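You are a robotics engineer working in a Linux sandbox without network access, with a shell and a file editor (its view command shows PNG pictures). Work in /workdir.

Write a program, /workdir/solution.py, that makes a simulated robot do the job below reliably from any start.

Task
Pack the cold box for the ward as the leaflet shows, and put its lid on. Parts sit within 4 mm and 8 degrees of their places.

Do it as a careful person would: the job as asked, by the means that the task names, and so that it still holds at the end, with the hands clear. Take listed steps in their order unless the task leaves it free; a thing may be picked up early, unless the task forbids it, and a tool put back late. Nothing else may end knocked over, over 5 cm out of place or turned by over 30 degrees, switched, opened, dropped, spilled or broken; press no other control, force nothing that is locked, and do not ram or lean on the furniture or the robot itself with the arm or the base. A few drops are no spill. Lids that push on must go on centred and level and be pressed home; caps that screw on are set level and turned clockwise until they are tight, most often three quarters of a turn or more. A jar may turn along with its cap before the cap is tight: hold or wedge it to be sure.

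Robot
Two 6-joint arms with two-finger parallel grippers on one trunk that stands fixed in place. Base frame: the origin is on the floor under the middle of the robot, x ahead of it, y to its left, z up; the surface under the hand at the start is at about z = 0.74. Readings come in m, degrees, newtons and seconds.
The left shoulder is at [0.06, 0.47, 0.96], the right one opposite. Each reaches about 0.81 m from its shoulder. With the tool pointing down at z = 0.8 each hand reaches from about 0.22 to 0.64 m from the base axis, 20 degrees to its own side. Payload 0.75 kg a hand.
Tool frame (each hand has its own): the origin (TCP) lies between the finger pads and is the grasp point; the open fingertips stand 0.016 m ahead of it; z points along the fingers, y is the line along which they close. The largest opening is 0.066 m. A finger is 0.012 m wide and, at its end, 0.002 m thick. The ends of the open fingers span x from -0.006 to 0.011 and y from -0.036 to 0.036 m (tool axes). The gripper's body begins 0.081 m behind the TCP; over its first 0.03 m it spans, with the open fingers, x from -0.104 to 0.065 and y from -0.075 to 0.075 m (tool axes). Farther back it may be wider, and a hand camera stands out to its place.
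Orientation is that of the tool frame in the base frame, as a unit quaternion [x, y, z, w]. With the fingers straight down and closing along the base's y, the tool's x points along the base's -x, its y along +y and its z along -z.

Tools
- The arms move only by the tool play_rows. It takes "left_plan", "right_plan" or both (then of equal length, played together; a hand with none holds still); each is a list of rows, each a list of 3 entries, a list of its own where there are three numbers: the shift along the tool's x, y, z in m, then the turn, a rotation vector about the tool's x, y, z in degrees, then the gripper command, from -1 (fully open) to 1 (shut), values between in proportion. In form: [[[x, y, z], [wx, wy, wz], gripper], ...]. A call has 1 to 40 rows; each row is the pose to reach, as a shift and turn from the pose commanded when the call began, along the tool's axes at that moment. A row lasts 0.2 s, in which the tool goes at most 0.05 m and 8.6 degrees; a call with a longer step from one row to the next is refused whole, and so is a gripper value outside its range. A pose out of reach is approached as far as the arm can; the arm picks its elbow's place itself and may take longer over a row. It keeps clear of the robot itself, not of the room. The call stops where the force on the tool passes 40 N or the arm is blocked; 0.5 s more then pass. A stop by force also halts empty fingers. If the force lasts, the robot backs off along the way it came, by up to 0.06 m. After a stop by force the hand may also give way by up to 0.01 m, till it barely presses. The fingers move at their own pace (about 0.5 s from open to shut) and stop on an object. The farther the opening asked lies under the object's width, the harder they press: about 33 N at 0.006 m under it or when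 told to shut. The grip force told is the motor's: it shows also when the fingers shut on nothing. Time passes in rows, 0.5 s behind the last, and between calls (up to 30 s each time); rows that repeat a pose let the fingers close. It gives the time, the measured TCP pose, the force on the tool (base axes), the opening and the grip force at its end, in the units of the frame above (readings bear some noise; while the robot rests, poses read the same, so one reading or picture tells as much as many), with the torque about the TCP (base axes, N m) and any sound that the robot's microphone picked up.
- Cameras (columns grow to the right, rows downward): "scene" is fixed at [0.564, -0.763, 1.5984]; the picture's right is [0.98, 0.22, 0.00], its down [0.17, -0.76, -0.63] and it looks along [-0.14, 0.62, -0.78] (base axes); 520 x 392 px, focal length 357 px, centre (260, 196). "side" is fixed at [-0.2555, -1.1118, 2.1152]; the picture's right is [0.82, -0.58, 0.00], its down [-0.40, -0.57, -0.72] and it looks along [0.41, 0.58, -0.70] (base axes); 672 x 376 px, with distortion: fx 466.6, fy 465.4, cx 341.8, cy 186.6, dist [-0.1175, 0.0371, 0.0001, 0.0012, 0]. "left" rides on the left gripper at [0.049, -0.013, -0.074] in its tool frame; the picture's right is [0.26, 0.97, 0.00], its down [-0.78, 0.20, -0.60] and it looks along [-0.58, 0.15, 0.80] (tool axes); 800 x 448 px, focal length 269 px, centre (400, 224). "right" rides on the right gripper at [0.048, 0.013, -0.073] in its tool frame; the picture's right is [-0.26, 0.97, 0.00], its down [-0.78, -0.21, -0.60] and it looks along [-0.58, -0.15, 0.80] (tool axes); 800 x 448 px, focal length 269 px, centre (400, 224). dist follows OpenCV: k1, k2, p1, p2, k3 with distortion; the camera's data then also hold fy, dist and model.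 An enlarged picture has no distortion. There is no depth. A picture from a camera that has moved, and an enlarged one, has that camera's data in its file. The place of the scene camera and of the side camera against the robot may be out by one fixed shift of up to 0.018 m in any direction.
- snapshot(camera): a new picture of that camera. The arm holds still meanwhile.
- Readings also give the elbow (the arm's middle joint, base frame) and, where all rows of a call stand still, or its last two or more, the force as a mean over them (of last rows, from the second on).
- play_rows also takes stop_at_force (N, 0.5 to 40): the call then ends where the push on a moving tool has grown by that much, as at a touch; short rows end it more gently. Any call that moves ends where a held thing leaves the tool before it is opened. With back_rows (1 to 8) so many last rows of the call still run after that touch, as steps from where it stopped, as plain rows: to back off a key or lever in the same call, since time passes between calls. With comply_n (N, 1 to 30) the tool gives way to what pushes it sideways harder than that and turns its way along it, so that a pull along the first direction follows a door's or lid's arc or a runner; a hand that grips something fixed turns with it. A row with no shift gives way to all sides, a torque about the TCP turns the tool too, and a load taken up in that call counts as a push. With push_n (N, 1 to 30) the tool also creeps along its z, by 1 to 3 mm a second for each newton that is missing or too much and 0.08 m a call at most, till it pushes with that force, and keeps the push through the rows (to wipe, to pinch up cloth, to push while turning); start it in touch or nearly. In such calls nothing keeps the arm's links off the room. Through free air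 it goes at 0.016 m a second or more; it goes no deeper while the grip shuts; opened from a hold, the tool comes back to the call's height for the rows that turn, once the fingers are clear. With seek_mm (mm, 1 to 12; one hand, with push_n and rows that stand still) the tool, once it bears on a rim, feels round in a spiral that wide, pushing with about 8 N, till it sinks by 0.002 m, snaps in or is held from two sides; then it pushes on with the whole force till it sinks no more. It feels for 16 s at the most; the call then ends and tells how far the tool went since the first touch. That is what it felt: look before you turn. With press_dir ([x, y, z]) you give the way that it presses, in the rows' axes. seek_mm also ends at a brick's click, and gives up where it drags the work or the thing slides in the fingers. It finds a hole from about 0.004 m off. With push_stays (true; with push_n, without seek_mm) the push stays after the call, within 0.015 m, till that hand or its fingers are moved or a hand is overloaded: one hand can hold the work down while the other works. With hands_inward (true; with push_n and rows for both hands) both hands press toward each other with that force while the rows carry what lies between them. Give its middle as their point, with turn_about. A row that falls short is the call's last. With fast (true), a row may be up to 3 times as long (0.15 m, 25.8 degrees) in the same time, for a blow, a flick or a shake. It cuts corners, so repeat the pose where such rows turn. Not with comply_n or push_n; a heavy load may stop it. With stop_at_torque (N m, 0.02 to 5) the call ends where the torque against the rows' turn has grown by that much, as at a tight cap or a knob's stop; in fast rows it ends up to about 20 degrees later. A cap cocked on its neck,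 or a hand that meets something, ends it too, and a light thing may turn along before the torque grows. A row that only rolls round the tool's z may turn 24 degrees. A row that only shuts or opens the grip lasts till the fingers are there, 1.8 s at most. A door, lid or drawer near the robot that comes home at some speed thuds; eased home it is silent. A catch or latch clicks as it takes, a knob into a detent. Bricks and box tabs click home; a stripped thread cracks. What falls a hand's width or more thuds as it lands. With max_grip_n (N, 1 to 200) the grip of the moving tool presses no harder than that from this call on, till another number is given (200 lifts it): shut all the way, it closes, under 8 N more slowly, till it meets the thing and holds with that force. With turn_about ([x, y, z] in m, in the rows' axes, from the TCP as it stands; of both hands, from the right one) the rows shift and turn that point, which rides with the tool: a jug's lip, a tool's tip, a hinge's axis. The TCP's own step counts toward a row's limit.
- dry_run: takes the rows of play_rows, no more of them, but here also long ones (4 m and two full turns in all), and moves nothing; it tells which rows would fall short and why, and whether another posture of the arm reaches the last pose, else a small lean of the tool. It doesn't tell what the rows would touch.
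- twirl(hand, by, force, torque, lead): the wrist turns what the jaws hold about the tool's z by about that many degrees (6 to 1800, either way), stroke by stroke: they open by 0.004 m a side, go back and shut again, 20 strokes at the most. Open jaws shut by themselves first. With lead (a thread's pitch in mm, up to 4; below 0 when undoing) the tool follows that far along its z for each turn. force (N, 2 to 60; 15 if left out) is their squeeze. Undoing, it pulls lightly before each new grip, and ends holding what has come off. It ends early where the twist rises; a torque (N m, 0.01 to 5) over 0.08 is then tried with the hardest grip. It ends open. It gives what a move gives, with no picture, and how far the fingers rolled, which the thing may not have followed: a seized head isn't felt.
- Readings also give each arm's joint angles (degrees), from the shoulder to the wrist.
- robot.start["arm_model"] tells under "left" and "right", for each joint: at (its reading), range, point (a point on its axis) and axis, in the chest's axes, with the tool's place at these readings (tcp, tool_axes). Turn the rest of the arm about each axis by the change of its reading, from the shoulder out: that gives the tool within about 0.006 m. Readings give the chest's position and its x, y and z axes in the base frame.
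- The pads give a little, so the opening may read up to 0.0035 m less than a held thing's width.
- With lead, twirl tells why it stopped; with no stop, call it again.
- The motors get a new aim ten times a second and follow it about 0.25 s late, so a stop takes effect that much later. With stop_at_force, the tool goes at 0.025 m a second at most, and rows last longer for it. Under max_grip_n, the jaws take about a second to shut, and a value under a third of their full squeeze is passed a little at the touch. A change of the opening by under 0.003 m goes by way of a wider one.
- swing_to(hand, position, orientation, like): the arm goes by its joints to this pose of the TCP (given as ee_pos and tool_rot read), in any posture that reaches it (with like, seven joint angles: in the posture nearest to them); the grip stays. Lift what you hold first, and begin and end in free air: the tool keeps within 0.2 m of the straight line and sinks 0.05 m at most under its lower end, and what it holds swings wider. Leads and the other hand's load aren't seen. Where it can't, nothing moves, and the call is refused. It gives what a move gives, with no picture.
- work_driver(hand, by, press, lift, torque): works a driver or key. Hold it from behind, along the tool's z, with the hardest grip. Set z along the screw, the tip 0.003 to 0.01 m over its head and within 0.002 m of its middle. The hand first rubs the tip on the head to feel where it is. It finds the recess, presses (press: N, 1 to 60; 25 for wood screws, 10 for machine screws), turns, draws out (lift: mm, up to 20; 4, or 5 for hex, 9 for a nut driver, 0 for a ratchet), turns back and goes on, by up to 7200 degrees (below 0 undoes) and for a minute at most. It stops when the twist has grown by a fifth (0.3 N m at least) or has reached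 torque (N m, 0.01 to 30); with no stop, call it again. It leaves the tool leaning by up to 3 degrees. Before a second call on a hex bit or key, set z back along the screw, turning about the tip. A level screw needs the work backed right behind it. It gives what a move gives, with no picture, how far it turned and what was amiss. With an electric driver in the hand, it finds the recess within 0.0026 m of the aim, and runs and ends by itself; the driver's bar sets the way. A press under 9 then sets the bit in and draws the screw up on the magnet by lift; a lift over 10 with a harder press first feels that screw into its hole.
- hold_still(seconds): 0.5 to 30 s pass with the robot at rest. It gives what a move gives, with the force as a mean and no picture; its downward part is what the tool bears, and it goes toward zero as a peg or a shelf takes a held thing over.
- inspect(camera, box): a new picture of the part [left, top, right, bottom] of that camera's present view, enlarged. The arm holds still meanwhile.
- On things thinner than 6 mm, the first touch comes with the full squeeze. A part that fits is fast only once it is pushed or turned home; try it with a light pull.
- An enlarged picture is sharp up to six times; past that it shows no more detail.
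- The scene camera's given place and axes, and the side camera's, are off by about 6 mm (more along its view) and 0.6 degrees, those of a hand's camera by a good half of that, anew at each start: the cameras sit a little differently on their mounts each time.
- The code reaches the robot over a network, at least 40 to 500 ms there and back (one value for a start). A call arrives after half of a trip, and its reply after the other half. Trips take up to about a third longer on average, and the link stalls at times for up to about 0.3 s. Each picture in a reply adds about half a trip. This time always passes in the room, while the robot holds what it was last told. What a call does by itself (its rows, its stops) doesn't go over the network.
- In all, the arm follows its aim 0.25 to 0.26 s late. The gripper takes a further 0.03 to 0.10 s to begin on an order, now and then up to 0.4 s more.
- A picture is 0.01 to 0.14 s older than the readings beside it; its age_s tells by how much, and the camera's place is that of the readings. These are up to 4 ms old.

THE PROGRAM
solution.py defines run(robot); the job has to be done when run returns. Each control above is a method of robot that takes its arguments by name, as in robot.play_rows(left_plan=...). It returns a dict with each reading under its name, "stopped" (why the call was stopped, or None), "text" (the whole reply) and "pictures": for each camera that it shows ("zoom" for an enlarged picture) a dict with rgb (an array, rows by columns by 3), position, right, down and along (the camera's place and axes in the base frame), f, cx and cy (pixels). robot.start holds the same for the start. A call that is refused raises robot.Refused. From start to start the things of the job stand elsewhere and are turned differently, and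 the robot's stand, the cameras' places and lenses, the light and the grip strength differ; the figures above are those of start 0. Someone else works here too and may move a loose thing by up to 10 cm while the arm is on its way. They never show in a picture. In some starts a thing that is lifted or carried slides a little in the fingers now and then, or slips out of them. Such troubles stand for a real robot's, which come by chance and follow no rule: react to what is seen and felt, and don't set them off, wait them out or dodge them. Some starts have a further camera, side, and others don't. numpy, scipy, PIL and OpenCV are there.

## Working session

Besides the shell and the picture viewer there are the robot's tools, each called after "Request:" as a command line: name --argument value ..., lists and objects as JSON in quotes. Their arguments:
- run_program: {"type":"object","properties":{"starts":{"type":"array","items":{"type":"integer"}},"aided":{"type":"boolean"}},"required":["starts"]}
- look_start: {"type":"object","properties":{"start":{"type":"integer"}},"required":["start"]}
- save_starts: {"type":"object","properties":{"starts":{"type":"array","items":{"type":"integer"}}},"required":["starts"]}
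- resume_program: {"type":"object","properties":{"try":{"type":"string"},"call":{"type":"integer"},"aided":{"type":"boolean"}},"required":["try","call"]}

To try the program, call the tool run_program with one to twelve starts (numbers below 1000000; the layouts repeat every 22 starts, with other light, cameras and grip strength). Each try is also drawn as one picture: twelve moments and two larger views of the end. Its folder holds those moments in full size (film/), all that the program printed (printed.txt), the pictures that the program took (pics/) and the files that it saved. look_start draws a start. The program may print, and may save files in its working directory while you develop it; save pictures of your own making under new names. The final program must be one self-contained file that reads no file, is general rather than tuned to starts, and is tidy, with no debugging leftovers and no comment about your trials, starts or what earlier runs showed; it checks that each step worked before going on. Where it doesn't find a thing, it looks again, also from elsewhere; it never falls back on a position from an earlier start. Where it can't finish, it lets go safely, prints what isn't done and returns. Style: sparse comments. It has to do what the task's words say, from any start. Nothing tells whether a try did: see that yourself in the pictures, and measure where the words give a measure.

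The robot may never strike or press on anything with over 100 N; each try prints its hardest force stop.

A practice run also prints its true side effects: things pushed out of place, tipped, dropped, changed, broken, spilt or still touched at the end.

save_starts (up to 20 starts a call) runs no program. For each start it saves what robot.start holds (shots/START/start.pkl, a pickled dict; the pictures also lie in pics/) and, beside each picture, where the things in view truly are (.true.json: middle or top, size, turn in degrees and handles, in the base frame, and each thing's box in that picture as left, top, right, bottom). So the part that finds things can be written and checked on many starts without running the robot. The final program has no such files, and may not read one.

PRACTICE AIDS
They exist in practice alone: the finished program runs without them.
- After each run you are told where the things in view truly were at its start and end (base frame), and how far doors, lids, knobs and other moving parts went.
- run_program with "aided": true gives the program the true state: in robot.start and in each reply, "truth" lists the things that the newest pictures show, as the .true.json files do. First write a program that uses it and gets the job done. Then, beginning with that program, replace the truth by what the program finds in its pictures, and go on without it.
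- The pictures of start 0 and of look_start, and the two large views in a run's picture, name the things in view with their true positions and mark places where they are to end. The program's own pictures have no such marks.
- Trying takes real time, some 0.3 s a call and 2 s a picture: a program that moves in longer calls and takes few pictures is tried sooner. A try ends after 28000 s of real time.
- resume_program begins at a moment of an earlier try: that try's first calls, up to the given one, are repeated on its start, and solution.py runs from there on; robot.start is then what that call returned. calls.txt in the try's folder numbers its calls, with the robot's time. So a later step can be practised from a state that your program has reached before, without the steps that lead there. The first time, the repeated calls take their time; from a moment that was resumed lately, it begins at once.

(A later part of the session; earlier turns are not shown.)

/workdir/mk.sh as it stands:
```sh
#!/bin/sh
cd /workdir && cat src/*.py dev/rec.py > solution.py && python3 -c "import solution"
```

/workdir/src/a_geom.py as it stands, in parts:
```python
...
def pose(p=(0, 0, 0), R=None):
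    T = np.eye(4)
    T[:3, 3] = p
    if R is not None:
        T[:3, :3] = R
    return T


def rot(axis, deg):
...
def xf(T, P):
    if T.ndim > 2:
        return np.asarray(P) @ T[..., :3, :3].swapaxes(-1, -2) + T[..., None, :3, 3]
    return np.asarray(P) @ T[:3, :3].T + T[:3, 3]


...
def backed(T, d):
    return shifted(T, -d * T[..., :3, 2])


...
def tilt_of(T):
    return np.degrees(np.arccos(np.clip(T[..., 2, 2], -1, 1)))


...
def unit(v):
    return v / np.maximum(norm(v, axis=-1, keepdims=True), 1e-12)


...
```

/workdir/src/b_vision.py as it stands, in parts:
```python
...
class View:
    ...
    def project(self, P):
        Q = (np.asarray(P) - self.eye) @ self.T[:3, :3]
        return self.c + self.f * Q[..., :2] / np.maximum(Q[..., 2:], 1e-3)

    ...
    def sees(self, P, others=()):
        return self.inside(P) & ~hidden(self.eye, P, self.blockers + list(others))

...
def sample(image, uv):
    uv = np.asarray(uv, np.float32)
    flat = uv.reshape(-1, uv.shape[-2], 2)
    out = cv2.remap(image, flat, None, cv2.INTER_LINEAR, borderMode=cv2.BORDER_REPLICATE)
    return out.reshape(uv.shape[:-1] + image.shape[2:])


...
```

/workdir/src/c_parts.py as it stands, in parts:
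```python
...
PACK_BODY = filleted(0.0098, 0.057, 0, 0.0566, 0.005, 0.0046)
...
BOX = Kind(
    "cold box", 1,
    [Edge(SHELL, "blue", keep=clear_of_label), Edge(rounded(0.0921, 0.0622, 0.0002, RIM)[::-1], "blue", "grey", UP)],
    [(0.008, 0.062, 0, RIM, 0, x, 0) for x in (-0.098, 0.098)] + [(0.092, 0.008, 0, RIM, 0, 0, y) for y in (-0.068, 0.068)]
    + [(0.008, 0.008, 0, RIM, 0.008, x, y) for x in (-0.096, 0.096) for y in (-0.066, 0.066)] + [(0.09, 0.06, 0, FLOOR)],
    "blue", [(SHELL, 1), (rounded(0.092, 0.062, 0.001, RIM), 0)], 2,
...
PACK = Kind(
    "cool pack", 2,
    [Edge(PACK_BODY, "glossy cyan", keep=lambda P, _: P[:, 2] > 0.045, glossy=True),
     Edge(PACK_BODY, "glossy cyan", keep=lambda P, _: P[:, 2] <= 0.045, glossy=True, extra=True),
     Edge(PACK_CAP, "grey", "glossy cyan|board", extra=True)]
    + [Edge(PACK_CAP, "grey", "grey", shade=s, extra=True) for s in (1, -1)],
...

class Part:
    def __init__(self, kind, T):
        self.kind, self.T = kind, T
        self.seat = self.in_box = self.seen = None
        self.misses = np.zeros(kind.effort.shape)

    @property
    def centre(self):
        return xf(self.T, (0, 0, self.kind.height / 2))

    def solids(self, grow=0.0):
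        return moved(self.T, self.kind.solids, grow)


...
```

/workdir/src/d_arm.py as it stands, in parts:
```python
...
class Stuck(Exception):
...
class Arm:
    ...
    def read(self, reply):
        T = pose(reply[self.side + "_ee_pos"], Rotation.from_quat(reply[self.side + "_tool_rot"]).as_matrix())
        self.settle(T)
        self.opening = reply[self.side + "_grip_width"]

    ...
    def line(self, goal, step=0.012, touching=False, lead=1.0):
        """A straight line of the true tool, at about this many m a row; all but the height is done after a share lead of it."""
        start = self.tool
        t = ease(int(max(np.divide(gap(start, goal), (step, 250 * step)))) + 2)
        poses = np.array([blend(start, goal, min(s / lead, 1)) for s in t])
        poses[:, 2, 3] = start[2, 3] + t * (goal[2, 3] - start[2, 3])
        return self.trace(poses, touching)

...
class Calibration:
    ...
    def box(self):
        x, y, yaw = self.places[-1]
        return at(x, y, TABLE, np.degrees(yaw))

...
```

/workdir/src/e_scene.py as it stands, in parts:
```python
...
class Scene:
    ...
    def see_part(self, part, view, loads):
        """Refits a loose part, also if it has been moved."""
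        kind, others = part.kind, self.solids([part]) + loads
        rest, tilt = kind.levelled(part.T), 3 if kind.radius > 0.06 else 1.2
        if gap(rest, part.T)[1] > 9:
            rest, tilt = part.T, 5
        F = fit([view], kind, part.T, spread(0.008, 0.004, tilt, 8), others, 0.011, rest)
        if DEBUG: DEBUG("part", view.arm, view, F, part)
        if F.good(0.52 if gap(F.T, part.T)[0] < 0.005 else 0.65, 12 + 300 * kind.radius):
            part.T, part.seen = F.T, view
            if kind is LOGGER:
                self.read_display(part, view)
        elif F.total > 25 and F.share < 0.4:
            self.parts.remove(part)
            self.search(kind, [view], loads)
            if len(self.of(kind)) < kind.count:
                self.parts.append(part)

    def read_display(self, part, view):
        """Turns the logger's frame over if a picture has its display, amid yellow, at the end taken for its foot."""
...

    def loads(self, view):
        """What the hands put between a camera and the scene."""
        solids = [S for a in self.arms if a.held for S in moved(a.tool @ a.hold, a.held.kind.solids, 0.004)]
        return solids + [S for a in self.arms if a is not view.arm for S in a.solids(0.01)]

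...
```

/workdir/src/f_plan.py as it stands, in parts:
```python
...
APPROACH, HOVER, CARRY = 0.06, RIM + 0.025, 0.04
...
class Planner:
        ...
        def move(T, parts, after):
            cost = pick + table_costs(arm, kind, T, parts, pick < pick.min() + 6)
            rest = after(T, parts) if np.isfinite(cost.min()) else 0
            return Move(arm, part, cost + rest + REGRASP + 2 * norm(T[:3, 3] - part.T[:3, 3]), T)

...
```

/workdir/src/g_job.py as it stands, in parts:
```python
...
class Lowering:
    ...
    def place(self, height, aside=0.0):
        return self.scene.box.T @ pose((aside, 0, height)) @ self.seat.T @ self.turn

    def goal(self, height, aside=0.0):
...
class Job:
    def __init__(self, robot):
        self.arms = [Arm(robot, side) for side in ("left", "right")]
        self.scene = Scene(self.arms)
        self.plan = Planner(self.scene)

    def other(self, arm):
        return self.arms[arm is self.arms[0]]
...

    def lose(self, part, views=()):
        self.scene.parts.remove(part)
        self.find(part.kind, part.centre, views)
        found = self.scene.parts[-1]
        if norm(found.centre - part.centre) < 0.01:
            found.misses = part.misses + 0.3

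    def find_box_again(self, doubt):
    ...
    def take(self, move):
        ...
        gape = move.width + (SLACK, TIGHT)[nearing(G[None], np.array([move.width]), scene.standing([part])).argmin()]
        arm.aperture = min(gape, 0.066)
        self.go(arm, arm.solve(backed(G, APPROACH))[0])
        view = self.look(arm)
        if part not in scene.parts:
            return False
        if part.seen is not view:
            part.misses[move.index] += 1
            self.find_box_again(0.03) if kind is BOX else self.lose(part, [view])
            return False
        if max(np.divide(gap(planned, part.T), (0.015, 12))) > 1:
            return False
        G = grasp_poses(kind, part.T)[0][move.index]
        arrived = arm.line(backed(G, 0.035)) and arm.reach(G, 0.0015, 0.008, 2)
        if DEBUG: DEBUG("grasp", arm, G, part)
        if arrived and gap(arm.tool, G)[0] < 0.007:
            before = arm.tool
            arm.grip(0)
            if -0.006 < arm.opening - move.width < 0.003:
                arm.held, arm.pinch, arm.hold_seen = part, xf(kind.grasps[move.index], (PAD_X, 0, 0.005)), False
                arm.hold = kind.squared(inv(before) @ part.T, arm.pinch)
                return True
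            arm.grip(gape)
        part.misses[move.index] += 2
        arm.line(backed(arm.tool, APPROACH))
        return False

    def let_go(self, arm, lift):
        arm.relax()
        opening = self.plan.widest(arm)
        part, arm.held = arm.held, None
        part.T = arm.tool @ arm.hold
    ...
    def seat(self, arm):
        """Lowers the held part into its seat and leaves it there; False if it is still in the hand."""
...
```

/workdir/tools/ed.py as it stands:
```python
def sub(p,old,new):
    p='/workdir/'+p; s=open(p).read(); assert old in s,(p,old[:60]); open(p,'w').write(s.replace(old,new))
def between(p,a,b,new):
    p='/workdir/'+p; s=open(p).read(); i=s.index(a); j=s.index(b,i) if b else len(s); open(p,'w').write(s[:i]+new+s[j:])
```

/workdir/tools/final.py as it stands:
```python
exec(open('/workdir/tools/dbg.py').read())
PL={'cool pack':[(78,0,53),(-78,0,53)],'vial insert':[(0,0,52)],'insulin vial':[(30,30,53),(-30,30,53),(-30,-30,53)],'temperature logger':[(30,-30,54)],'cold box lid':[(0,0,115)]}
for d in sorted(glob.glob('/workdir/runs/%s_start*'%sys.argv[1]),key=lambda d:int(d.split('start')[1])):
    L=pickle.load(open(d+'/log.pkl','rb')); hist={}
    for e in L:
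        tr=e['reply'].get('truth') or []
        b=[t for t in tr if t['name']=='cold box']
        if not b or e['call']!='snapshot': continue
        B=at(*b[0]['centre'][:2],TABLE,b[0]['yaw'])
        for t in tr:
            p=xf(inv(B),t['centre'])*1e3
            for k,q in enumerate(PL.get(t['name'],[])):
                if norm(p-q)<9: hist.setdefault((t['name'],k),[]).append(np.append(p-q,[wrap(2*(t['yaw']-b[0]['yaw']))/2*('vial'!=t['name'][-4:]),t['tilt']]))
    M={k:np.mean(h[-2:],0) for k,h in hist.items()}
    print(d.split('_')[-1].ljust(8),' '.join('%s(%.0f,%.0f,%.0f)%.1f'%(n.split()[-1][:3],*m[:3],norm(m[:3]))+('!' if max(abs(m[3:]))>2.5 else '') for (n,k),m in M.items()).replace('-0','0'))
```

```bash
cd /workdir && python3 - <<'E'
exec(open('tools/ed.py').read())
sub('src/c_parts.py','''

class Part:''','''PRINT = np.array([[[(0, side * y, band + z) for y in np.linspace(0.028, 0.0385, 8)] for side in (1, -1) for z in np.linspace(0, 0.008, 4)]
                  for band in (0.033, 0.0156)])


class Part:''')
sub('src/e_scene.py','''                self.read_display(part, view)
''','''                self.read_display(part, view)
            if kind is PACK:
                self.read_print(part, view)
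''')
sub('src/e_scene.py','''    def loads(self, view):''','''    def read_print(self, part, view):
        """Turns a lying pack's frame over if a picture has its long line of print at the end taken for its foot."""
        T = part.T @ pose((0, 0, PACK_BODY[:, 2].max())) @ rot("y", 180)
        facing = unit(view.eye - part.centre) @ T[:3, 0]
        P = xf(T, PRINT + (0.0098 * np.sign(facing), 0, 0))
        shown = view.sees(P.reshape(-1, 3), self.solids([part], 0.004)).reshape(P.shape[:3]).all((0, 2))
        if abs(facing) > 0.3 and shown.sum() > 2 and tilt_of(T) < 135:
            upper, lower = np.abs(np.diff(sample(view.rgb[..., 0], view.project(P[:, shown])), 2)).mean((1, 2))
            if upper > 10 + 4 * lower:
                part.T = T

    def loads(self, view):''')
E
sed -n '/^DISPLAY/,/^class Part/p' src/c_parts.py; python3 tools/final.py 018; python3 tools/final.py 019;  python3 tools/final.py 016
```

```text
DISPLAY = np.array([[(x, 0, z) for x in np.linspace(-0.008, 0.008, 5) for z in heights] for heights in ((0.042, 0.051), (0.009, 0.036))])
PRINT = np.array([[[(0, side * y, band + z) for y in np.linspace(0.028, 0.0385, 8)] for side in (1, -1) for z in np.linspace(0, 0.008, 4)]
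                  for band in (0.033, 0.0156)])


class Part:
start0   pac(-1,0,0)1.1 pac(-2,-2,0)2.6 ins(0,-2,0)1.6 via(0,-1,0)0.8 via(0,-2,0)1.8 via(1,-2,0)2.1 log(0,-2,0)1.8 lid(0,0,0)0.5
start5   pac(-1,0,0)1.0 pac(-1,2,0)2.0 ins(-1,-2,0)2.1 via(-1,-1,0)1.8 via(-1,-1,0)0.8 via(-2,-2,0)3.1 log(-1,-2,0)2.2 lid(-1,0,0)0.7
start7   pac(-1,-2,0)2.1 pac(-2,-1,0)1.8 ins(0,-1,0)1.5 via(-1,-1,0)1.4 via(0,-2,0)2.0 via(0,-1,0)1.5 log(1,-3,0)2.7 lid(-1,0,0)1.2
start13  pac(1,0,0)0.5 pac(-2,0,0)2.0 ins(1,0,0)1.0 via(2,0,0)2.5 via(3,0,0)2.6 via(3,-1,0)2.6 log(0,-1,0)0.7 lid(0,0,0)0.5
start14  pac(0,-1,0)1.0 pac(-2,-3,0)3.6 ins(0,1,0)1.0 via(0,1,0)1.0 via(0,1,0)1.0 via(-1,1,0)1.4 log(1,1,0)1.4 lid(0,-1,0)0.5
start15  pac(0,1,0)0.9 pac(2,2,0)2.9 ins(0,1,0)1.0 via(0,2,0)2.2 via(2,1,0)2.0 via(0,0,0)0.4 log(0,1,0)1.4 lid(1,0,0)0.7
start17  pac(-1,-2,0)2.0 pac(-1,1,0)1.6 ins(-2,1,0)2.2 via(-2,0,0)2.2 via(-1,2,0)2.5 via(-3,1,0)2.6 log(-2,2,0)2.7 lid(0,0,0)0.5
start18  pac(-1,3,0)2.8 pac(0,-3,0)2.6 ins(-1,-1,0)1.4 via(0,0,0)0.7 via(-1,0,0)1.6 via(0,0,0)0.7 log(-2,0,0)1.5 lid(0,1,0)0.7
start19  pac(0,2,0)1.8 pac(-2,1,0)2.0 ins(0,1,0)1.0 via(0,2,0)2.0 via(1,1,0)1.3 via(0,2,0)2.1 log(1,1,0)1.2 lid(0,-1,0)0.7
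start20  pac(-2,4,0)4.3 pac(2,0,0)1.8 ins(-1,-1,0)1.5 via(0,0,0)0.5 via(0,0,0)0.3 via(0,-1,0)1.3 log(0,-1,0)1.0 lid(0,0,0)0.5
start21  pac(0,-3,0)2.8 pac(-2,-2,0)2.9 ins(0,1,0)1.0 via(1,2,0)2.1 via(1,2,0)2.0 via(0,1,0)0.9 log(-1,1,0)1.2 lid(0,-1,0)1.0
start38  pac(-2,1,0)2.4 pac(2,-1,0)2.5 ins(-1,-2,0)2.1 via(0,-2,0)2.0 via(-3,-2,0)3.3
start22  pac(1,0,0)0.6 pac(-2,-1,0)2.3 ins(-1,0,0)1.0 via(-1,0,0)0.7 via(-1,1,0)1.5 via(-1,1,0)1.6 log(-2,0,0)1.6 lid(0,0,0)0.0
start23  pac(-1,0,0)1.3 pac(-1,-3,0)3.0 ins(-2,1,0)2.1 via(-2,2,0)2.8 via(-2,1,0)2.3 via(-3,2,0)3.3 log(-1,2,0)2.2 lid(0,-1,0)1.0
start24  pac(-1,-1,0)1.5 pac(-1,2,0)2.4 ins(1,-1,0)1.8 via(2,-1,0)2.5 via(1,0,0)1.2 via(1,0,0)1.1 log(0,-2,0)2.0 lid(1,0,0)0.7
start25  pac(0,-2,0)1.5 pac(-2,-1,0)2.2 ins(1,0,0)1.0 via(1,0,0)1.2 via(2,1,0)1.9 via(2,0,0)1.8 log(0,-1,0)0.8 lid(-1,1,0)1.1
start26  pac(0,-1,0)1.1 pac(-2,0,0)2.0 ins(-1,-2,0)2.0 via(-1,-3,0)2.8 via(-1,-2,0)2.2 via(1,-2,0)2.2 log(-2,-3,0)3.8 lid(-1,0,0)0.7
start28  pac(-1,1,0)1.5 pac(-1,-2,0)1.9 ins(-1,-1,0)1.1 via(-1,-1,0)1.2 via(-1,-2,0)1.8 via(0,-1,0)0.7 log(0,-1,0)0.6 lid(0,-1,1)1.2
start30  pac(0,-1,0)1.4 pac(2,2,0)3.1 ins(-1,1,0)1.4 via(-2,2,0)2.2 via(1,0,0)0.7 via(-1,0,0)0.7 log(1,2,0)1.6 lid(1,1,0)1.1
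start33  pac(0,2,0)1.7 pac(1,2,0)2.3 ins(0,1,0)0.7 via(0,2,0)1.9 via(0,0,0)0.4 via(-1,0,0)0.6 log(-1,0,0)1.1 lid(1,1,1)1.9
start38  pac(1,1,0)1.8
start39  pac(-1,-3,0)3.2 pac(-2,1,0)2.7 ins(-1,2,0)2.1 via(-2,1,0)1.9 via(-2,2,0)2.8 via(-1,3,0)2.6 log(-2,3,0)3.5 lid(0,1,0)1.1
start60  pac(1,2,0)2.5
start82  pac(1,2,0)2.0 pac(1,1,0)1.6 ins(-2,2,0)2.2 via(0,2,0)1.7 via(-1,0,0)1.4 via(-2,2,0)2.9 log(-2,0,0)2.2 lid(0,0,0)0.5
start1   pac(-1,-2,0)2.5 pac(0,0,0)0.4 ins(1,1,0)1.0 via(1,2,0)1.9 via(1,2,0)2.5 via(0,2,0)1.7 log(1,2,0)2.6 lid(0,0,0)0.5
start2   pac(0,-1,0)0.8 pac(-1,3,0)2.9 ins(-1,1,0)1.1 via(-1,1,0)1.4 via(0,2,0)2.1 via(0,2,0)1.5 log(0,1,0)0.7 lid(0,-1,0)0.7
start3   pac(0,-3,0)2.9 pac(1,3,0)2.9 ins(-1,1,0)1.4 via(-2,2,0)3.2 via(-1,1,0)1.5 via(0,1,0)1.0 log(-2,0,0)2.0 lid(0,0,0)0.0
start4   pac(1,0,0)1.1 pac(-2,1,0)2.2 ins(-2,2,0)2.2 via(-2,2,0)2.3 via(-2,2,0)2.2 via(-3,2,0)3.2 log(-2,2,0)2.6 lid(1,0,0)0.7
start6   pac(-1,-2,0)2.1 pac(-1,3,0)2.9 ins(2,1,0)2.1 via(2,2,0)3.0 via(1,0,0)1.3 via(1,3,0)2.7 log(1,2,0)2.4 lid(0,0,0)0.5
start7   pac(-1,-3,0)3.1 pac(0,3,0)2.6 ins(1,-2,0)2.0 via(2,-1,0)2.5 via(1,0,0)1.3
start8   pac(0,-4,0)3.6 pac(1,-2,0)1.9 ins(-1,-2,0)2.2 via(-3,-2,0)3.2 via(-2,-2,0)2.5 via(-2,-2,0)2.6 log(-2,-2,0)3.2 lid(1,1,0)1.1
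start9   pac(0,-3,0)2.9 pac(-1,-1,0)0.8 ins(-1,1,0)2.1 via(-2,2,0)2.8 via(-1,2,0)2.0 via(0,2,0)1.8 log(-2,2,0)3.3 lid(0,0,0)0.7
start10  pac(0,3,0)2.9 pac(2,2,0)2.5 ins(2,0,0)2.0 via(2,0,0)2.5 via(3,-1,0)2.9 via(2,-1,0)2.2 log(1,-2,0)2.0 lid(1,-1,0)1.1
start11  pac(0,2,0)2.3 pac(1,3,0)2.9 ins(1,1,0)1.4 via(1,0,0)0.6 via(2,0,0)2.1 via(1,0,0)1.0 log(1,1,0)1.2 lid(0,0,0)0.0
start12  pac(1,3,0)3.1 pac(0,0,0)0.4 ins(2,1,0)2.2 via(1,2,0)2.1 via(2,3,0)3.5 via(1,1,0)1.9 log(2,2,0)3.3 lid(0,-1,0)0.7
start16  pac(0,4,0)3.8 pac(0,-3,0)3.3 ins(1,-1,0)2.1 via(2,-2,0)2.7 via(1,-1,0)1.0 via(2,-3,0)3.4 log(1,-2,0)2.5 lid(1,0,0)0.7
```

```bash
cd /workdir && python3 - <<'E'
exec(open('tools/ed.py').read())
sub('src/g_job.py','''        return self.scene.box.T @ pose((aside, 0, height)) @ self.seat.T @ self.turn
''','''        return self.scene.box.T @ pose((aside, 0, height)) @ (self.seat.place if height < 0 else self.seat.T) @ self.turn
''')
sub('src/g_job.py','''        part.misses[move.index] += 2
        arm.line(backed(arm.tool, APPROACH))
        return False
''','''        part.misses[move.index] += 2
        arm.line(backed(arm.tool, APPROACH))
        self.fumbles += 1
        if self.fumbles > 10:
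            raise Stuck("the %s cannot be gripped" % kind.name)
        self.look_again(part)
        return False
''')
sub('src/g_job.py','''            self.find_box_again(0.03) if kind is BOX else self.lose(part, [view])
''','''            self.look_again(part, [view])
''')
sub('src/g_job.py','''    def lose(self, part, views=()):
        self.scene.parts.remove(part)
''','''    def look_again(self, part, views=()):
        if part.kind is BOX:
            return self.find_box_again(0.03)
        self.scene.parts.remove(part)
''')
sub('src/g_job.py','self.lose(','self.look_again(')
sub('src/g_job.py','''        self.plan = Planner(self.scene)
''','''        self.plan = Planner(self.scene)
        self.fumbles = 0
''')
E
./mk.sh; grep -n "look_again" src/g_job.py
```

```text
173:    def look_again(self, part, views=()):
205:            self.look_again(part, [view])
225:        self.look_again(part)
276:            self.look_again(part)
420:            self.look_again(part, [v for v in views[-1:] if v])
449:                self.look_again(move.part)
```

Request:
run_program --starts '[104,126,148,105,113,115,116,117,120,121,122,137]' --aided true

```text
start 104: the program ran to its end; ended at 522 s after 313 calls; force stops 0; side effects: none; picture: runs/020_start104/film.png
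truly, at the start (base frame, m): cold box middle [0.545, 0.021, 0.79], turned 1.0 degrees; vial insert middle [0.639, 0.347, 0.781], turned -108.0 degrees; insulin vial middle [0.376, 0.224, 0.769], turned 30.0 degrees; insulin vial middle [0.727, 0.152, 0.755], turned 93.0 degrees; insulin vial middle [0.45, -0.096, 0.769], turned -131.0 degrees; temperature logger middle [0.408, 0.338, 0.77], turned 15.0 degrees; cool pack middle [0.555, -0.325, 0.783], turned -90.0 degrees; cool pack middle [0.416, -0.4, 0.75], turned -174.0 degrees; cold box lid middle [0.58, -0.219, 0.769], turned 0.0 degrees; cool pack board middle [0.575, -0.275, 0.743], turned -90.0 degrees
truly, at the end (base frame, m): cold box middle [0.336, 0.005, 0.79], turned 14.0 degrees; vial insert middle [0.337, 0.004, 0.792], turned 15.0 degrees; insulin vial middle [0.301, 0.025, 0.793], turned 10.0 degrees; insulin vial middle [0.358, 0.041, 0.793], turned -180.0 degrees; insulin vial middle [0.315, -0.033, 0.793], turned -136.0 degrees; temperature logger middle [0.374, -0.018, 0.794], turned 15.0 degrees; cool pack middle [0.261, -0.012, 0.793], turned -165.0 degrees; cool pack middle [0.412, 0.022, 0.793], turned 14.0 degrees; cold box lid middle [0.337, 0.005, 0.855], turned 14.0 degrees; cool pack board middle [0.575, -0.275, 0.743], turned -90.0 degrees
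The cold box is packed and closed.
calls 313 t 522 cpu 54

start 126: the program ran to its end; ended at 188 s after 82 calls; force stops 0; side effects: none; picture: runs/020_start126/film.png
truly, at the start (base frame, m): cold box middle [0.545, 0.021, 0.79], turned 1.0 degrees; vial insert middle [0.639, 0.347, 0.781], turned -108.0 degrees; insulin vial middle [0.376, 0.224, 0.769], turned 30.0 degrees; insulin vial middle [0.727, 0.152, 0.755], turned 93.0 degrees; insulin vial middle [0.45, -0.096, 0.769], turned -131.0 degrees; temperature logger middle [0.408, 0.338, 0.77], turned 15.0 degrees; cool pack middle [0.555, -0.325, 0.783], turned -90.0 degrees; cool pack middle [0.416, -0.4, 0.75], turned -174.0 degrees; cold box lid middle [0.58, -0.219, 0.769], turned 0.0 degrees; cold dose board middle [0.576, 0.23, 0.749], turned -92.0 degrees; cool pack board middle [0.575, -0.275, 0.743], turned -90.0 degrees
truly, at the end (base frame, m): cold box middle [0.334, 0.004, 0.79], turned 15.0 degrees; vial insert middle [0.639, 0.347, 0.781], turned -108.0 degrees; insulin vial middle [0.376, 0.224, 0.769], turned 30.0 degrees; insulin vial middle [0.727, 0.152, 0.755], turned 93.0 degrees; insulin vial middle [0.45, -0.096, 0.769], turned -131.0 degrees; temperature logger middle [0.408, 0.338, 0.77], turned 15.0 degrees; cool pack middle [0.258, -0.013, 0.793], turned -165.0 degrees; cool pack middle [0.416, -0.4, 0.75], turned -174.0 degrees; cold box lid middle [0.58, -0.219, 0.769], turned 0.0 degrees; cool pack board middle [0.575, -0.275, 0.743], turned -90.0 degrees
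Stopped: the cool pack cannot be reached. Not in place: cool pack, vial insert, vial, vial, vial, logger, lid.
calls 82 t 188 cpu 39

start 148: the program ran to its end; ended at 577 s after 347 calls; force stops 0; side effects: none; picture: runs/020_start148/film.png
truly, at the start (base frame, m): cold box middle [0.545, 0.021, 0.79], turned 1.0 degrees; vial insert middle [0.639, 0.348, 0.781], turned -108.0 degrees; insulin vial middle [0.376, 0.224, 0.769], turned 30.0 degrees; insulin vial middle [0.727, 0.153, 0.755], turned 93.0 degrees; insulin vial middle [0.45, -0.096, 0.769], turned -131.0 degrees; temperature logger middle [0.408, 0.339, 0.77], turned 15.0 degrees; cool pack middle [0.555, -0.325, 0.783], turned -90.0 degrees; cool pack middle [0.416, -0.4, 0.75], turned -174.0 degrees; cold box lid middle [0.58, -0.219, 0.769], turned 0.0 degrees; cold dose board middle [0.576, 0.23, 0.749], turned -92.0 degrees; cool pack board middle [0.575, -0.275, 0.743], turned -90.0 degrees
truly, at the end (base frame, m): cold box middle [0.336, 0.008, 0.79], turned 16.0 degrees; vial insert middle [0.335, 0.009, 0.792], turned 16.0 degrees; insulin vial middle [0.315, -0.029, 0.793], turned 3.0 degrees; insulin vial middle [0.355, 0.047, 0.793], turned 180.0 degrees; temperature logger middle [0.372, -0.012, 0.794], turned 15.0 degrees; cool pack middle [0.261, -0.011, 0.793], turned -164.0 degrees; cool pack middle [0.412, 0.029, 0.793], turned 16.0 degrees; cold box lid middle [0.337, 0.007, 0.855], turned 16.0 degrees; cool pack board middle [0.575, -0.275, 0.743], turned -90.0 degrees
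The cold box is packed and closed.
calls 347 t 577 cpu 66

start 105: the program ran to its end; ended at 410 s after 227 calls; force stops 1, the hardest at 40 N; side effects: none; picture: runs/020_start105/film.png
truly, at the start (base frame, m): cold box middle [0.525, 0.024, 0.79], turned -168.0 degrees; vial insert middle [0.506, 0.423, 0.781], turned -127.0 degrees; insulin vial middle [0.315, 0.217, 0.769], turned 19.0 degrees; insulin vial middle [0.546, 0.321, 0.775], turned -54.0 degrees; insulin vial middle [0.593, 0.222, 0.775], turned -59.0 degrees; temperature logger middle [0.409, 0.209, 0.746], turned 108.0 degrees; cool pack middle [0.505, -0.275, 0.783], turned -90.0 degrees; cool pack middle [0.552, -0.407, 0.78], turned 28.0 degrees; cold box lid middle [0.53, -0.169, 0.769], turned 0.0 degrees; cold dose board middle [0.535, 0.305, 0.749], turned -78.0 degrees; cool pack board middle [0.525, -0.225, 0.743], turned -90.0 degrees
truly, at the end (base frame, m): cold box middle [0.34, 0.013, 0.79], turned -164.0 degrees; vial insert middle [0.338, 0.014, 0.792], turned -164.0 degrees; insulin vial middle [0.376, -0.006, 0.793], turned 25.0 degrees; insulin vial middle [0.358, 0.051, 0.793], turned -110.0 degrees; insulin vial middle [0.319, -0.023, 0.793], turned -107.0 degrees; temperature logger middle [0.333, 0.347, 0.755], turned 93.0 degrees; cool pack middle [0.417, 0.035, 0.793], turned -164.0 degrees; cool pack middle [0.265, -0.006, 0.793], turned 16.0 degrees; cold box lid middle [0.53, -0.169, 0.769], turned 0.0 degrees; cold dose board middle [0.535, 0.305, 0.749], turned -78.0 degrees; cool pack board middle [0.525, -0.225, 0.743], turned -90.0 degrees
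Stopped: a logger was not found. Not in place: logger, lid.
calls 227 t 410 cpu 52

start 113: the program ran to its end; ended at 621 s after 333 calls; force stops 0; side effects: none; picture: runs/020_start113/film.png
truly, at the start (base frame, m): cold box middle [0.575, 0.1, 0.79], turned -90.0 degrees; vial insert middle [0.647, 0.494, 0.776], turned 174.0 degrees; insulin vial middle [0.415, 0.403, 0.755], turned 83.0 degrees; insulin vial middle [0.421, 0.303, 0.769], turned 133.0 degrees; insulin vial middle [0.541, 0.252, 0.775], turned -155.0 degrees; temperature logger middle [0.447, 0.109, 0.77], turned 132.0 degrees; cool pack middle [0.405, -0.079, 0.777], turned 144.0 degrees; cool pack middle [0.521, -0.28, 0.783], turned -113.0 degrees; cold box lid middle [0.58, -0.119, 0.769], turned 0.0 degrees; cold dose board middle [0.575, 0.335, 0.749], turned -90.0 degrees; cool pack board middle [0.575, -0.175, 0.743], turned -90.0 degrees
truly, at the end (base frame, m): cold box middle [0.306, 0.048, 0.79], turned -89.0 degrees; vial insert middle [0.306, 0.049, 0.792], turned -90.0 degrees; insulin vial middle [0.337, 0.078, 0.793], turned 12.0 degrees; insulin vial middle [0.275, 0.078, 0.793], turned 143.0 degrees; insulin vial middle [0.336, 0.019, 0.793], turned 40.0 degrees; cool pack middle [0.307, 0.126, 0.793], turned 91.0 degrees; cool pack middle [0.309, -0.029, 0.793], turned -89.0 degrees; cold box lid middle [0.307, 0.048, 0.855], turned 91.0 degrees; cold dose board middle [0.575, 0.335, 0.749], turned -90.0 degrees
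The cold box is packed and closed.
calls 333 t 621 cpu 54

start 115: the program ran to its end; ended at 570 s after 329 calls; force stops 0; side effects: none; picture: runs/020_start115/film.png
truly, at the start (base frame, m): cold box middle [0.575, 0.1, 0.79], turned -95.0 degrees; vial insert middle [0.642, 0.45, 0.781], turned 32.0 degrees; insulin vial middle [0.422, 0.382, 0.755], turned 88.0 degrees; insulin vial middle [0.433, 0.49, 0.769], turned -143.0 degrees; insulin vial middle [0.432, 0.115, 0.769], turned 126.0 degrees; temperature logger middle [0.446, 0.028, 0.77], turned 154.0 degrees; cool pack middle [0.634, -0.302, 0.783], turned 2.0 degrees; cool pack middle [0.54, -0.379, 0.777], turned -49.0 degrees; cold box lid middle [0.58, -0.119, 0.769], turned 0.0 degrees
truly, at the end (base frame, m): cold box middle [0.319, 0.008, 0.79], turned -94.0 degrees; vial insert middle [0.318, 0.009, 0.792], turned -94.0 degrees; insulin vial middle [0.346, -0.022, 0.793], turned -10.0 degrees; insulin vial middle [0.349, 0.037, 0.793], turned 36.0 degrees; insulin vial middle [0.291, 0.041, 0.793], turned 118.0 degrees; temperature logger middle [0.285, -0.019, 0.794], turned 86.0 degrees; cool pack middle [0.326, 0.088, 0.793], turned 86.0 degrees; cool pack middle [0.316, -0.07, 0.793], turned 86.0 degrees; cold box lid middle [0.319, 0.008, 0.855], turned 86.0 degrees; cold dose board middle [0.579, 0.336, 0.749], turned -88.0 degrees
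The cold box is packed and closed.
calls 329 t 570 cpu 70

start 116: the program ran to its end; ended at 484 s after 271 calls; force stops 0; side effects: none; picture: runs/020_start116/film.png
truly, at the start (base frame, m): cold box middle [0.521, 0.14, 0.79], turned -178.0 degrees; vial insert middle [0.651, 0.406, 0.782], turned 66.0 degrees; insulin vial middle [0.369, 0.297, 0.769], turned 68.0 degrees; insulin vial middle [0.447, 0.318, 0.755], turned 93.0 degrees; insulin vial middle [0.676, 0.184, 0.769], turned 71.0 degrees; temperature logger middle [0.628, 0.294, 0.776], turned 10.0 degrees; cool pack middle [0.408, -0.052, 0.777], turned 150.0 degrees; cool pack middle [0.608, -0.257, 0.783], turned -115.0 degrees; cold box lid middle [0.58, -0.119, 0.769], turned 0.0 degrees; cool pack board middle [0.575, -0.175, 0.743], turned -90.0 degrees; cold dose board middle [0.598, 0.335, 0.749], turned -88.0 degrees
truly, at the end (base frame, m): cold box middle [0.32, 0.041, 0.79], turned -118.0 degrees; vial insert middle [0.319, 0.041, 0.792], turned -118.0 degrees; insulin vial middle [0.331, 0.0, 0.793], turned 70.0 degrees; insulin vial middle [0.306, 0.081, 0.793], turned -149.0 degrees; insulin vial middle [0.359, 0.054, 0.793], turned -10.0 degrees; temperature logger middle [0.279, 0.029, 0.794], turned -118.0 degrees; cool pack middle [0.283, -0.028, 0.793], turned -118.0 degrees; cold box lid middle [0.32, 0.04, 0.855], turned 62.0 degrees; cold dose board middle [0.598, 0.335, 0.749], turned -88.0 degrees
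The cold box is packed and closed.
calls 271 t 484 cpu 39

start 117: the program ran to its end; ended at 555 s after 306 calls; force stops 0; side effects: none; picture: runs/020_start117/film.png
truly, at the start (base frame, m): cold box middle [0.537, -0.058, 0.79], turned 173.0 degrees; vial insert middle [0.601, 0.289, 0.782], turned 92.0 degrees; insulin vial middle [0.473, 0.359, 0.769], turned -148.0 degrees; insulin vial middle [0.371, -0.021, 0.769], turned -92.0 degrees; insulin vial middle [0.367, 0.299, 0.755], turned 77.0 degrees; temperature logger middle [0.308, 0.215, 0.77], turned -51.0 degrees; cool pack middle [0.505, -0.375, 0.783], turned -90.0 degrees; cool pack middle [0.595, -0.563, 0.777], turned 47.0 degrees; cold box lid middle [0.519, -0.27, 0.769], turned -177.0 degrees; cold dose board middle [0.517, 0.195, 0.749], turned -95.0 degrees
truly, at the end (base frame, m): cold box middle [0.335, -0.01, 0.79], turned 171.0 degrees; vial insert middle [0.337, -0.011, 0.792], turned 171.0 degrees; insulin vial middle [0.371, 0.014, 0.793], turned 132.0 degrees; insulin vial middle [0.302, -0.036, 0.793], turned -33.0 degrees; insulin vial middle [0.363, -0.045, 0.793], turned -156.0 degrees; temperature logger middle [0.313, 0.023, 0.794], turned 171.0 degrees; cool pack middle [0.259, 0.004, 0.793], turned 171.0 degrees; cool pack middle [0.415, -0.02, 0.793], turned -9.0 degrees; cold box lid middle [0.336, -0.011, 0.855], turned 171.0 degrees; cool pack board middle [0.525, -0.325, 0.743], turned -90.0 degrees; cold dose board middle [0.517, 0.195, 0.749], turned -95.0 degrees
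The cold box is packed and closed.
calls 306 t 555 cpu 67

start 120: the program ran to its end; ended at 490 s after 297 calls; force stops 0; side effects: none; picture: runs/020_start120/film.png
truly, at the start (base frame, m): cold box middle [0.451, 0.064, 0.79], turned -2.0 degrees; vial insert middle [0.568, 0.315, 0.782], turned -90.0 degrees; insulin vial middle [0.605, 0.147, 0.769], turned 46.0 degrees; insulin vial middle [0.639, 0.491, 0.769], turned 92.0 degrees; insulin vial middle [0.464, 0.447, 0.769], turned -141.0 degrees; temperature logger middle [0.621, 0.008, 0.77], turned 70.0 degrees; cool pack middle [0.54, -0.478, 0.777], turned 164.0 degrees; cool pack middle [0.603, -0.325, 0.783], turned -103.0 degrees; cold box lid middle [0.563, -0.178, 0.769], turned -87.0 degrees; cool pack board middle [0.525, -0.221, 0.743], turned -90.0 degrees; cold dose board middle [0.525, 0.285, 0.749], turned -90.0 degrees
truly, at the end (base frame, m): cold box middle [0.327, 0.013, 0.79], turned 14.0 degrees; vial insert middle [0.327, 0.013, 0.792], turned 14.0 degrees; insulin vial middle [0.349, 0.05, 0.793], turned 147.0 degrees; insulin vial middle [0.304, -0.024, 0.793], turned 22.0 degrees; insulin vial middle [0.29, 0.035, 0.793], turned 148.0 degrees; temperature logger middle [0.363, -0.008, 0.794], turned -166.0 degrees; cool pack middle [0.251, -0.006, 0.793], turned -166.0 degrees; cool pack middle [0.404, 0.034, 0.793], turned -166.0 degrees; cold box lid middle [0.328, 0.012, 0.855], turned -166.0 degrees; cold dose board middle [0.525, 0.285, 0.749], turned -90.0 degrees; cool pack board middle [0.525, -0.221, 0.743], turned -90.0 degrees
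The cold box is packed and closed.
calls 297 t 490 cpu 33

start 121: the program ran to its end; ended at 625 s after 322 calls; force stops 0; side effects: none; picture: runs/020_start121/film.png
truly, at the start (base frame, m): cold box middle [0.41, 0.018, 0.79], turned -3.0 degrees; vial insert middle [0.65, 0.034, 0.776], turned -2.0 degrees; insulin vial middle [0.545, 0.399, 0.769], turned 153.0 degrees; insulin vial middle [0.648, -0.089, 0.769], turned -39.0 degrees; insulin vial middle [0.595, 0.191, 0.775], turned -52.0 degrees; temperature logger middle [0.377, 0.252, 0.77], turned -119.0 degrees; cool pack middle [0.502, -0.434, 0.777], turned 102.0 degrees; cool pack middle [0.576, -0.34, 0.783], turned -84.0 degrees; cold box lid middle [0.58, -0.219, 0.769], turned 0.0 degrees; cool pack board middle [0.575, -0.275, 0.743], turned -90.0 degrees
truly, at the end (base frame, m): cold box middle [0.307, 0.005, 0.79], turned 12.0 degrees; vial insert middle [0.309, 0.004, 0.792], turned 12.0 degrees; insulin vial middle [0.273, 0.027, 0.793], turned 83.0 degrees; insulin vial middle [0.332, 0.039, 0.793], turned 135.0 degrees; insulin vial middle [0.287, -0.032, 0.793], turned -110.0 degrees; temperature logger middle [0.345, -0.019, 0.794], turned -168.0 degrees; cool pack middle [0.231, -0.008, 0.793], turned -168.0 degrees; cool pack middle [0.384, 0.019, 0.793], turned 12.0 degrees; cold box lid middle [0.307, 0.005, 0.855], turned -168.0 degrees; cool pack board middle [0.575, -0.275, 0.743], turned -90.0 degrees; cold dose board middle [0.575, 0.235, 0.749], turned -90.0 degrees
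The cold box is packed and closed.
calls 322 t 624 cpu 44

start 122: the program ran to its end; ended at 578 s after 329 calls; force stops 0; side effects: none; picture: runs/020_start122/film.png
truly, at the start (base frame, m): cold box middle [0.547, 0.16, 0.79], turned -95.0 degrees; vial insert middle [0.559, 0.47, 0.782], turned 74.0 degrees; insulin vial middle [0.366, 0.41, 0.769], turned 113.0 degrees; insulin vial middle [0.371, 0.214, 0.769], turned 130.0 degrees; insulin vial middle [0.396, 0.527, 0.769], turned -60.0 degrees; temperature logger middle [0.332, 0.265, 0.77], turned -168.0 degrees; cool pack middle [0.572, -0.352, 0.777], turned -51.0 degrees; cool pack middle [0.547, -0.208, 0.783], turned 97.0 degrees; cold box lid middle [0.464, -0.065, 0.769], turned 179.0 degrees; cool pack board middle [0.507, -0.14, 0.743], turned -90.0 degrees; cold dose board middle [0.525, 0.385, 0.749], turned -90.0 degrees
truly, at the end (base frame, m): cold box middle [0.548, 0.16, 0.79], turned -95.0 degrees; vial insert middle [0.548, 0.159, 0.792], turned -95.0 degrees; insulin vial middle [0.582, 0.187, 0.793], turned -50.0 degrees; insulin vial middle [0.522, 0.192, 0.793], turned 154.0 degrees; insulin vial middle [0.576, 0.126, 0.793], turned 161.0 degrees; temperature logger middle [0.515, 0.133, 0.794], turned -95.0 degrees; cool pack middle [0.555, 0.237, 0.793], turned -95.0 degrees; cool pack middle [0.539, 0.081, 0.793], turned 85.0 degrees; cold box lid middle [0.547, 0.161, 0.855], turned 85.0 degrees; cold dose board middle [0.525, 0.385, 0.749], turned -90.0 degrees
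The cold box is packed and closed.
calls 329 t 578 cpu 51

start 137: the program ran to its end; ended at 1018 s after 521 calls; force stops 0; side effects: cold insert is still touched; picture: runs/020_start137/film.png
truly, at the start (base frame, m): cold box middle [0.575, 0.1, 0.79], turned -95.0 degrees; vial insert middle [0.642, 0.45, 0.781], turned 32.0 degrees; insulin vial middle [0.422, 0.382, 0.755], turned 88.0 degrees; insulin vial middle [0.433, 0.49, 0.769], turned -143.0 degrees; insulin vial middle [0.432, 0.115, 0.769], turned 126.0 degrees; temperature logger middle [0.446, 0.028, 0.77], turned 154.0 degrees; cool pack middle [0.634, -0.302, 0.783], turned 2.0 degrees; cool pack middle [0.54, -0.379, 0.777], turned -49.0 degrees; cold box lid middle [0.58, -0.119, 0.769], turned 0.0 degrees; cool pack board middle [0.575, -0.175, 0.743], turned -90.0 degrees; cold dose board middle [0.579, 0.336, 0.749], turned -88.0 degrees
truly, at the end (base frame, m): cold box middle [0.314, 0.009, 0.79], turned -94.0 degrees; vial insert middle [0.66, 0.452, 0.818], turned 34.0 degrees; insulin vial middle [0.422, 0.382, 0.755], turned 88.0 degrees; insulin vial middle [0.433, 0.49, 0.769], turned -143.0 degrees; insulin vial middle [0.41, 0.276, 0.769], turned 126.0 degrees; temperature logger middle [0.348, 0.278, 0.77], turned 59.0 degrees; cool pack middle [0.32, 0.089, 0.793], turned 86.0 degrees; cool pack middle [0.308, -0.07, 0.793], turned 86.0 degrees; cold box lid middle [0.58, -0.119, 0.769], turned 0.0 degrees; cold dose board middle [0.58, 0.336, 0.749], turned -88.0 degrees; teal t-shirt middle [0.843, 0.527, 0.784], its own corners (two of the hem, then the upper outer ends) [[0.937, 0.536, 0.743], [0.833, 0.508, 0.742], [0.924, 0.656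, 0.752], [0.912, 0.468, 0.741]], the middle of its top edge [0.733, 0.56, 0.745], 12% lying open; cold box leaflet middle [0.856, 0.069, 0.873], turned -93.0 degrees
Traceback (most recent call last):
  File "solution.py", line 2151, in run
    real_run(Recorder(robot))
    ~~~~~~~~^^^^^^^^^^^^^^^^^
  File "solution.py", line 2065, in run
    job.pack()
    ~~~~~~~~^^
  File "solution.py", line 2044, in pack
    self.carry_out(move)
    ~~~~~~~~~~~~~~^^^^^^
  File "solution.py", line 1869, in carry_out
    self.set_down(arm)
    ~~~~~~~~~~~~~^^^^^
  File "solution.py", line 1842, in set_down
    self.look(arm)
    ~~~~~~~~~^^^^^
  File "solution.py", line 1706, in look
    view = arm.picture()
  File "solution.py", line 920, in picture
    pic = self.robot.snapshot(camera=self.side)["pictures"][self.side]
          ~~~~~~~~~~~~~~~~~~~^^^^^^^^^^^^^^^^^^
  File "solution.py", line 2134, in call
    if self.n > LIMIT: raise RuntimeError('call budget')
                       ^^^^^^^^^^^^^^^^^^^^^^^^^^^^^^^^^
RuntimeError: call budget

calls 521 t 1018 cpu 122
```

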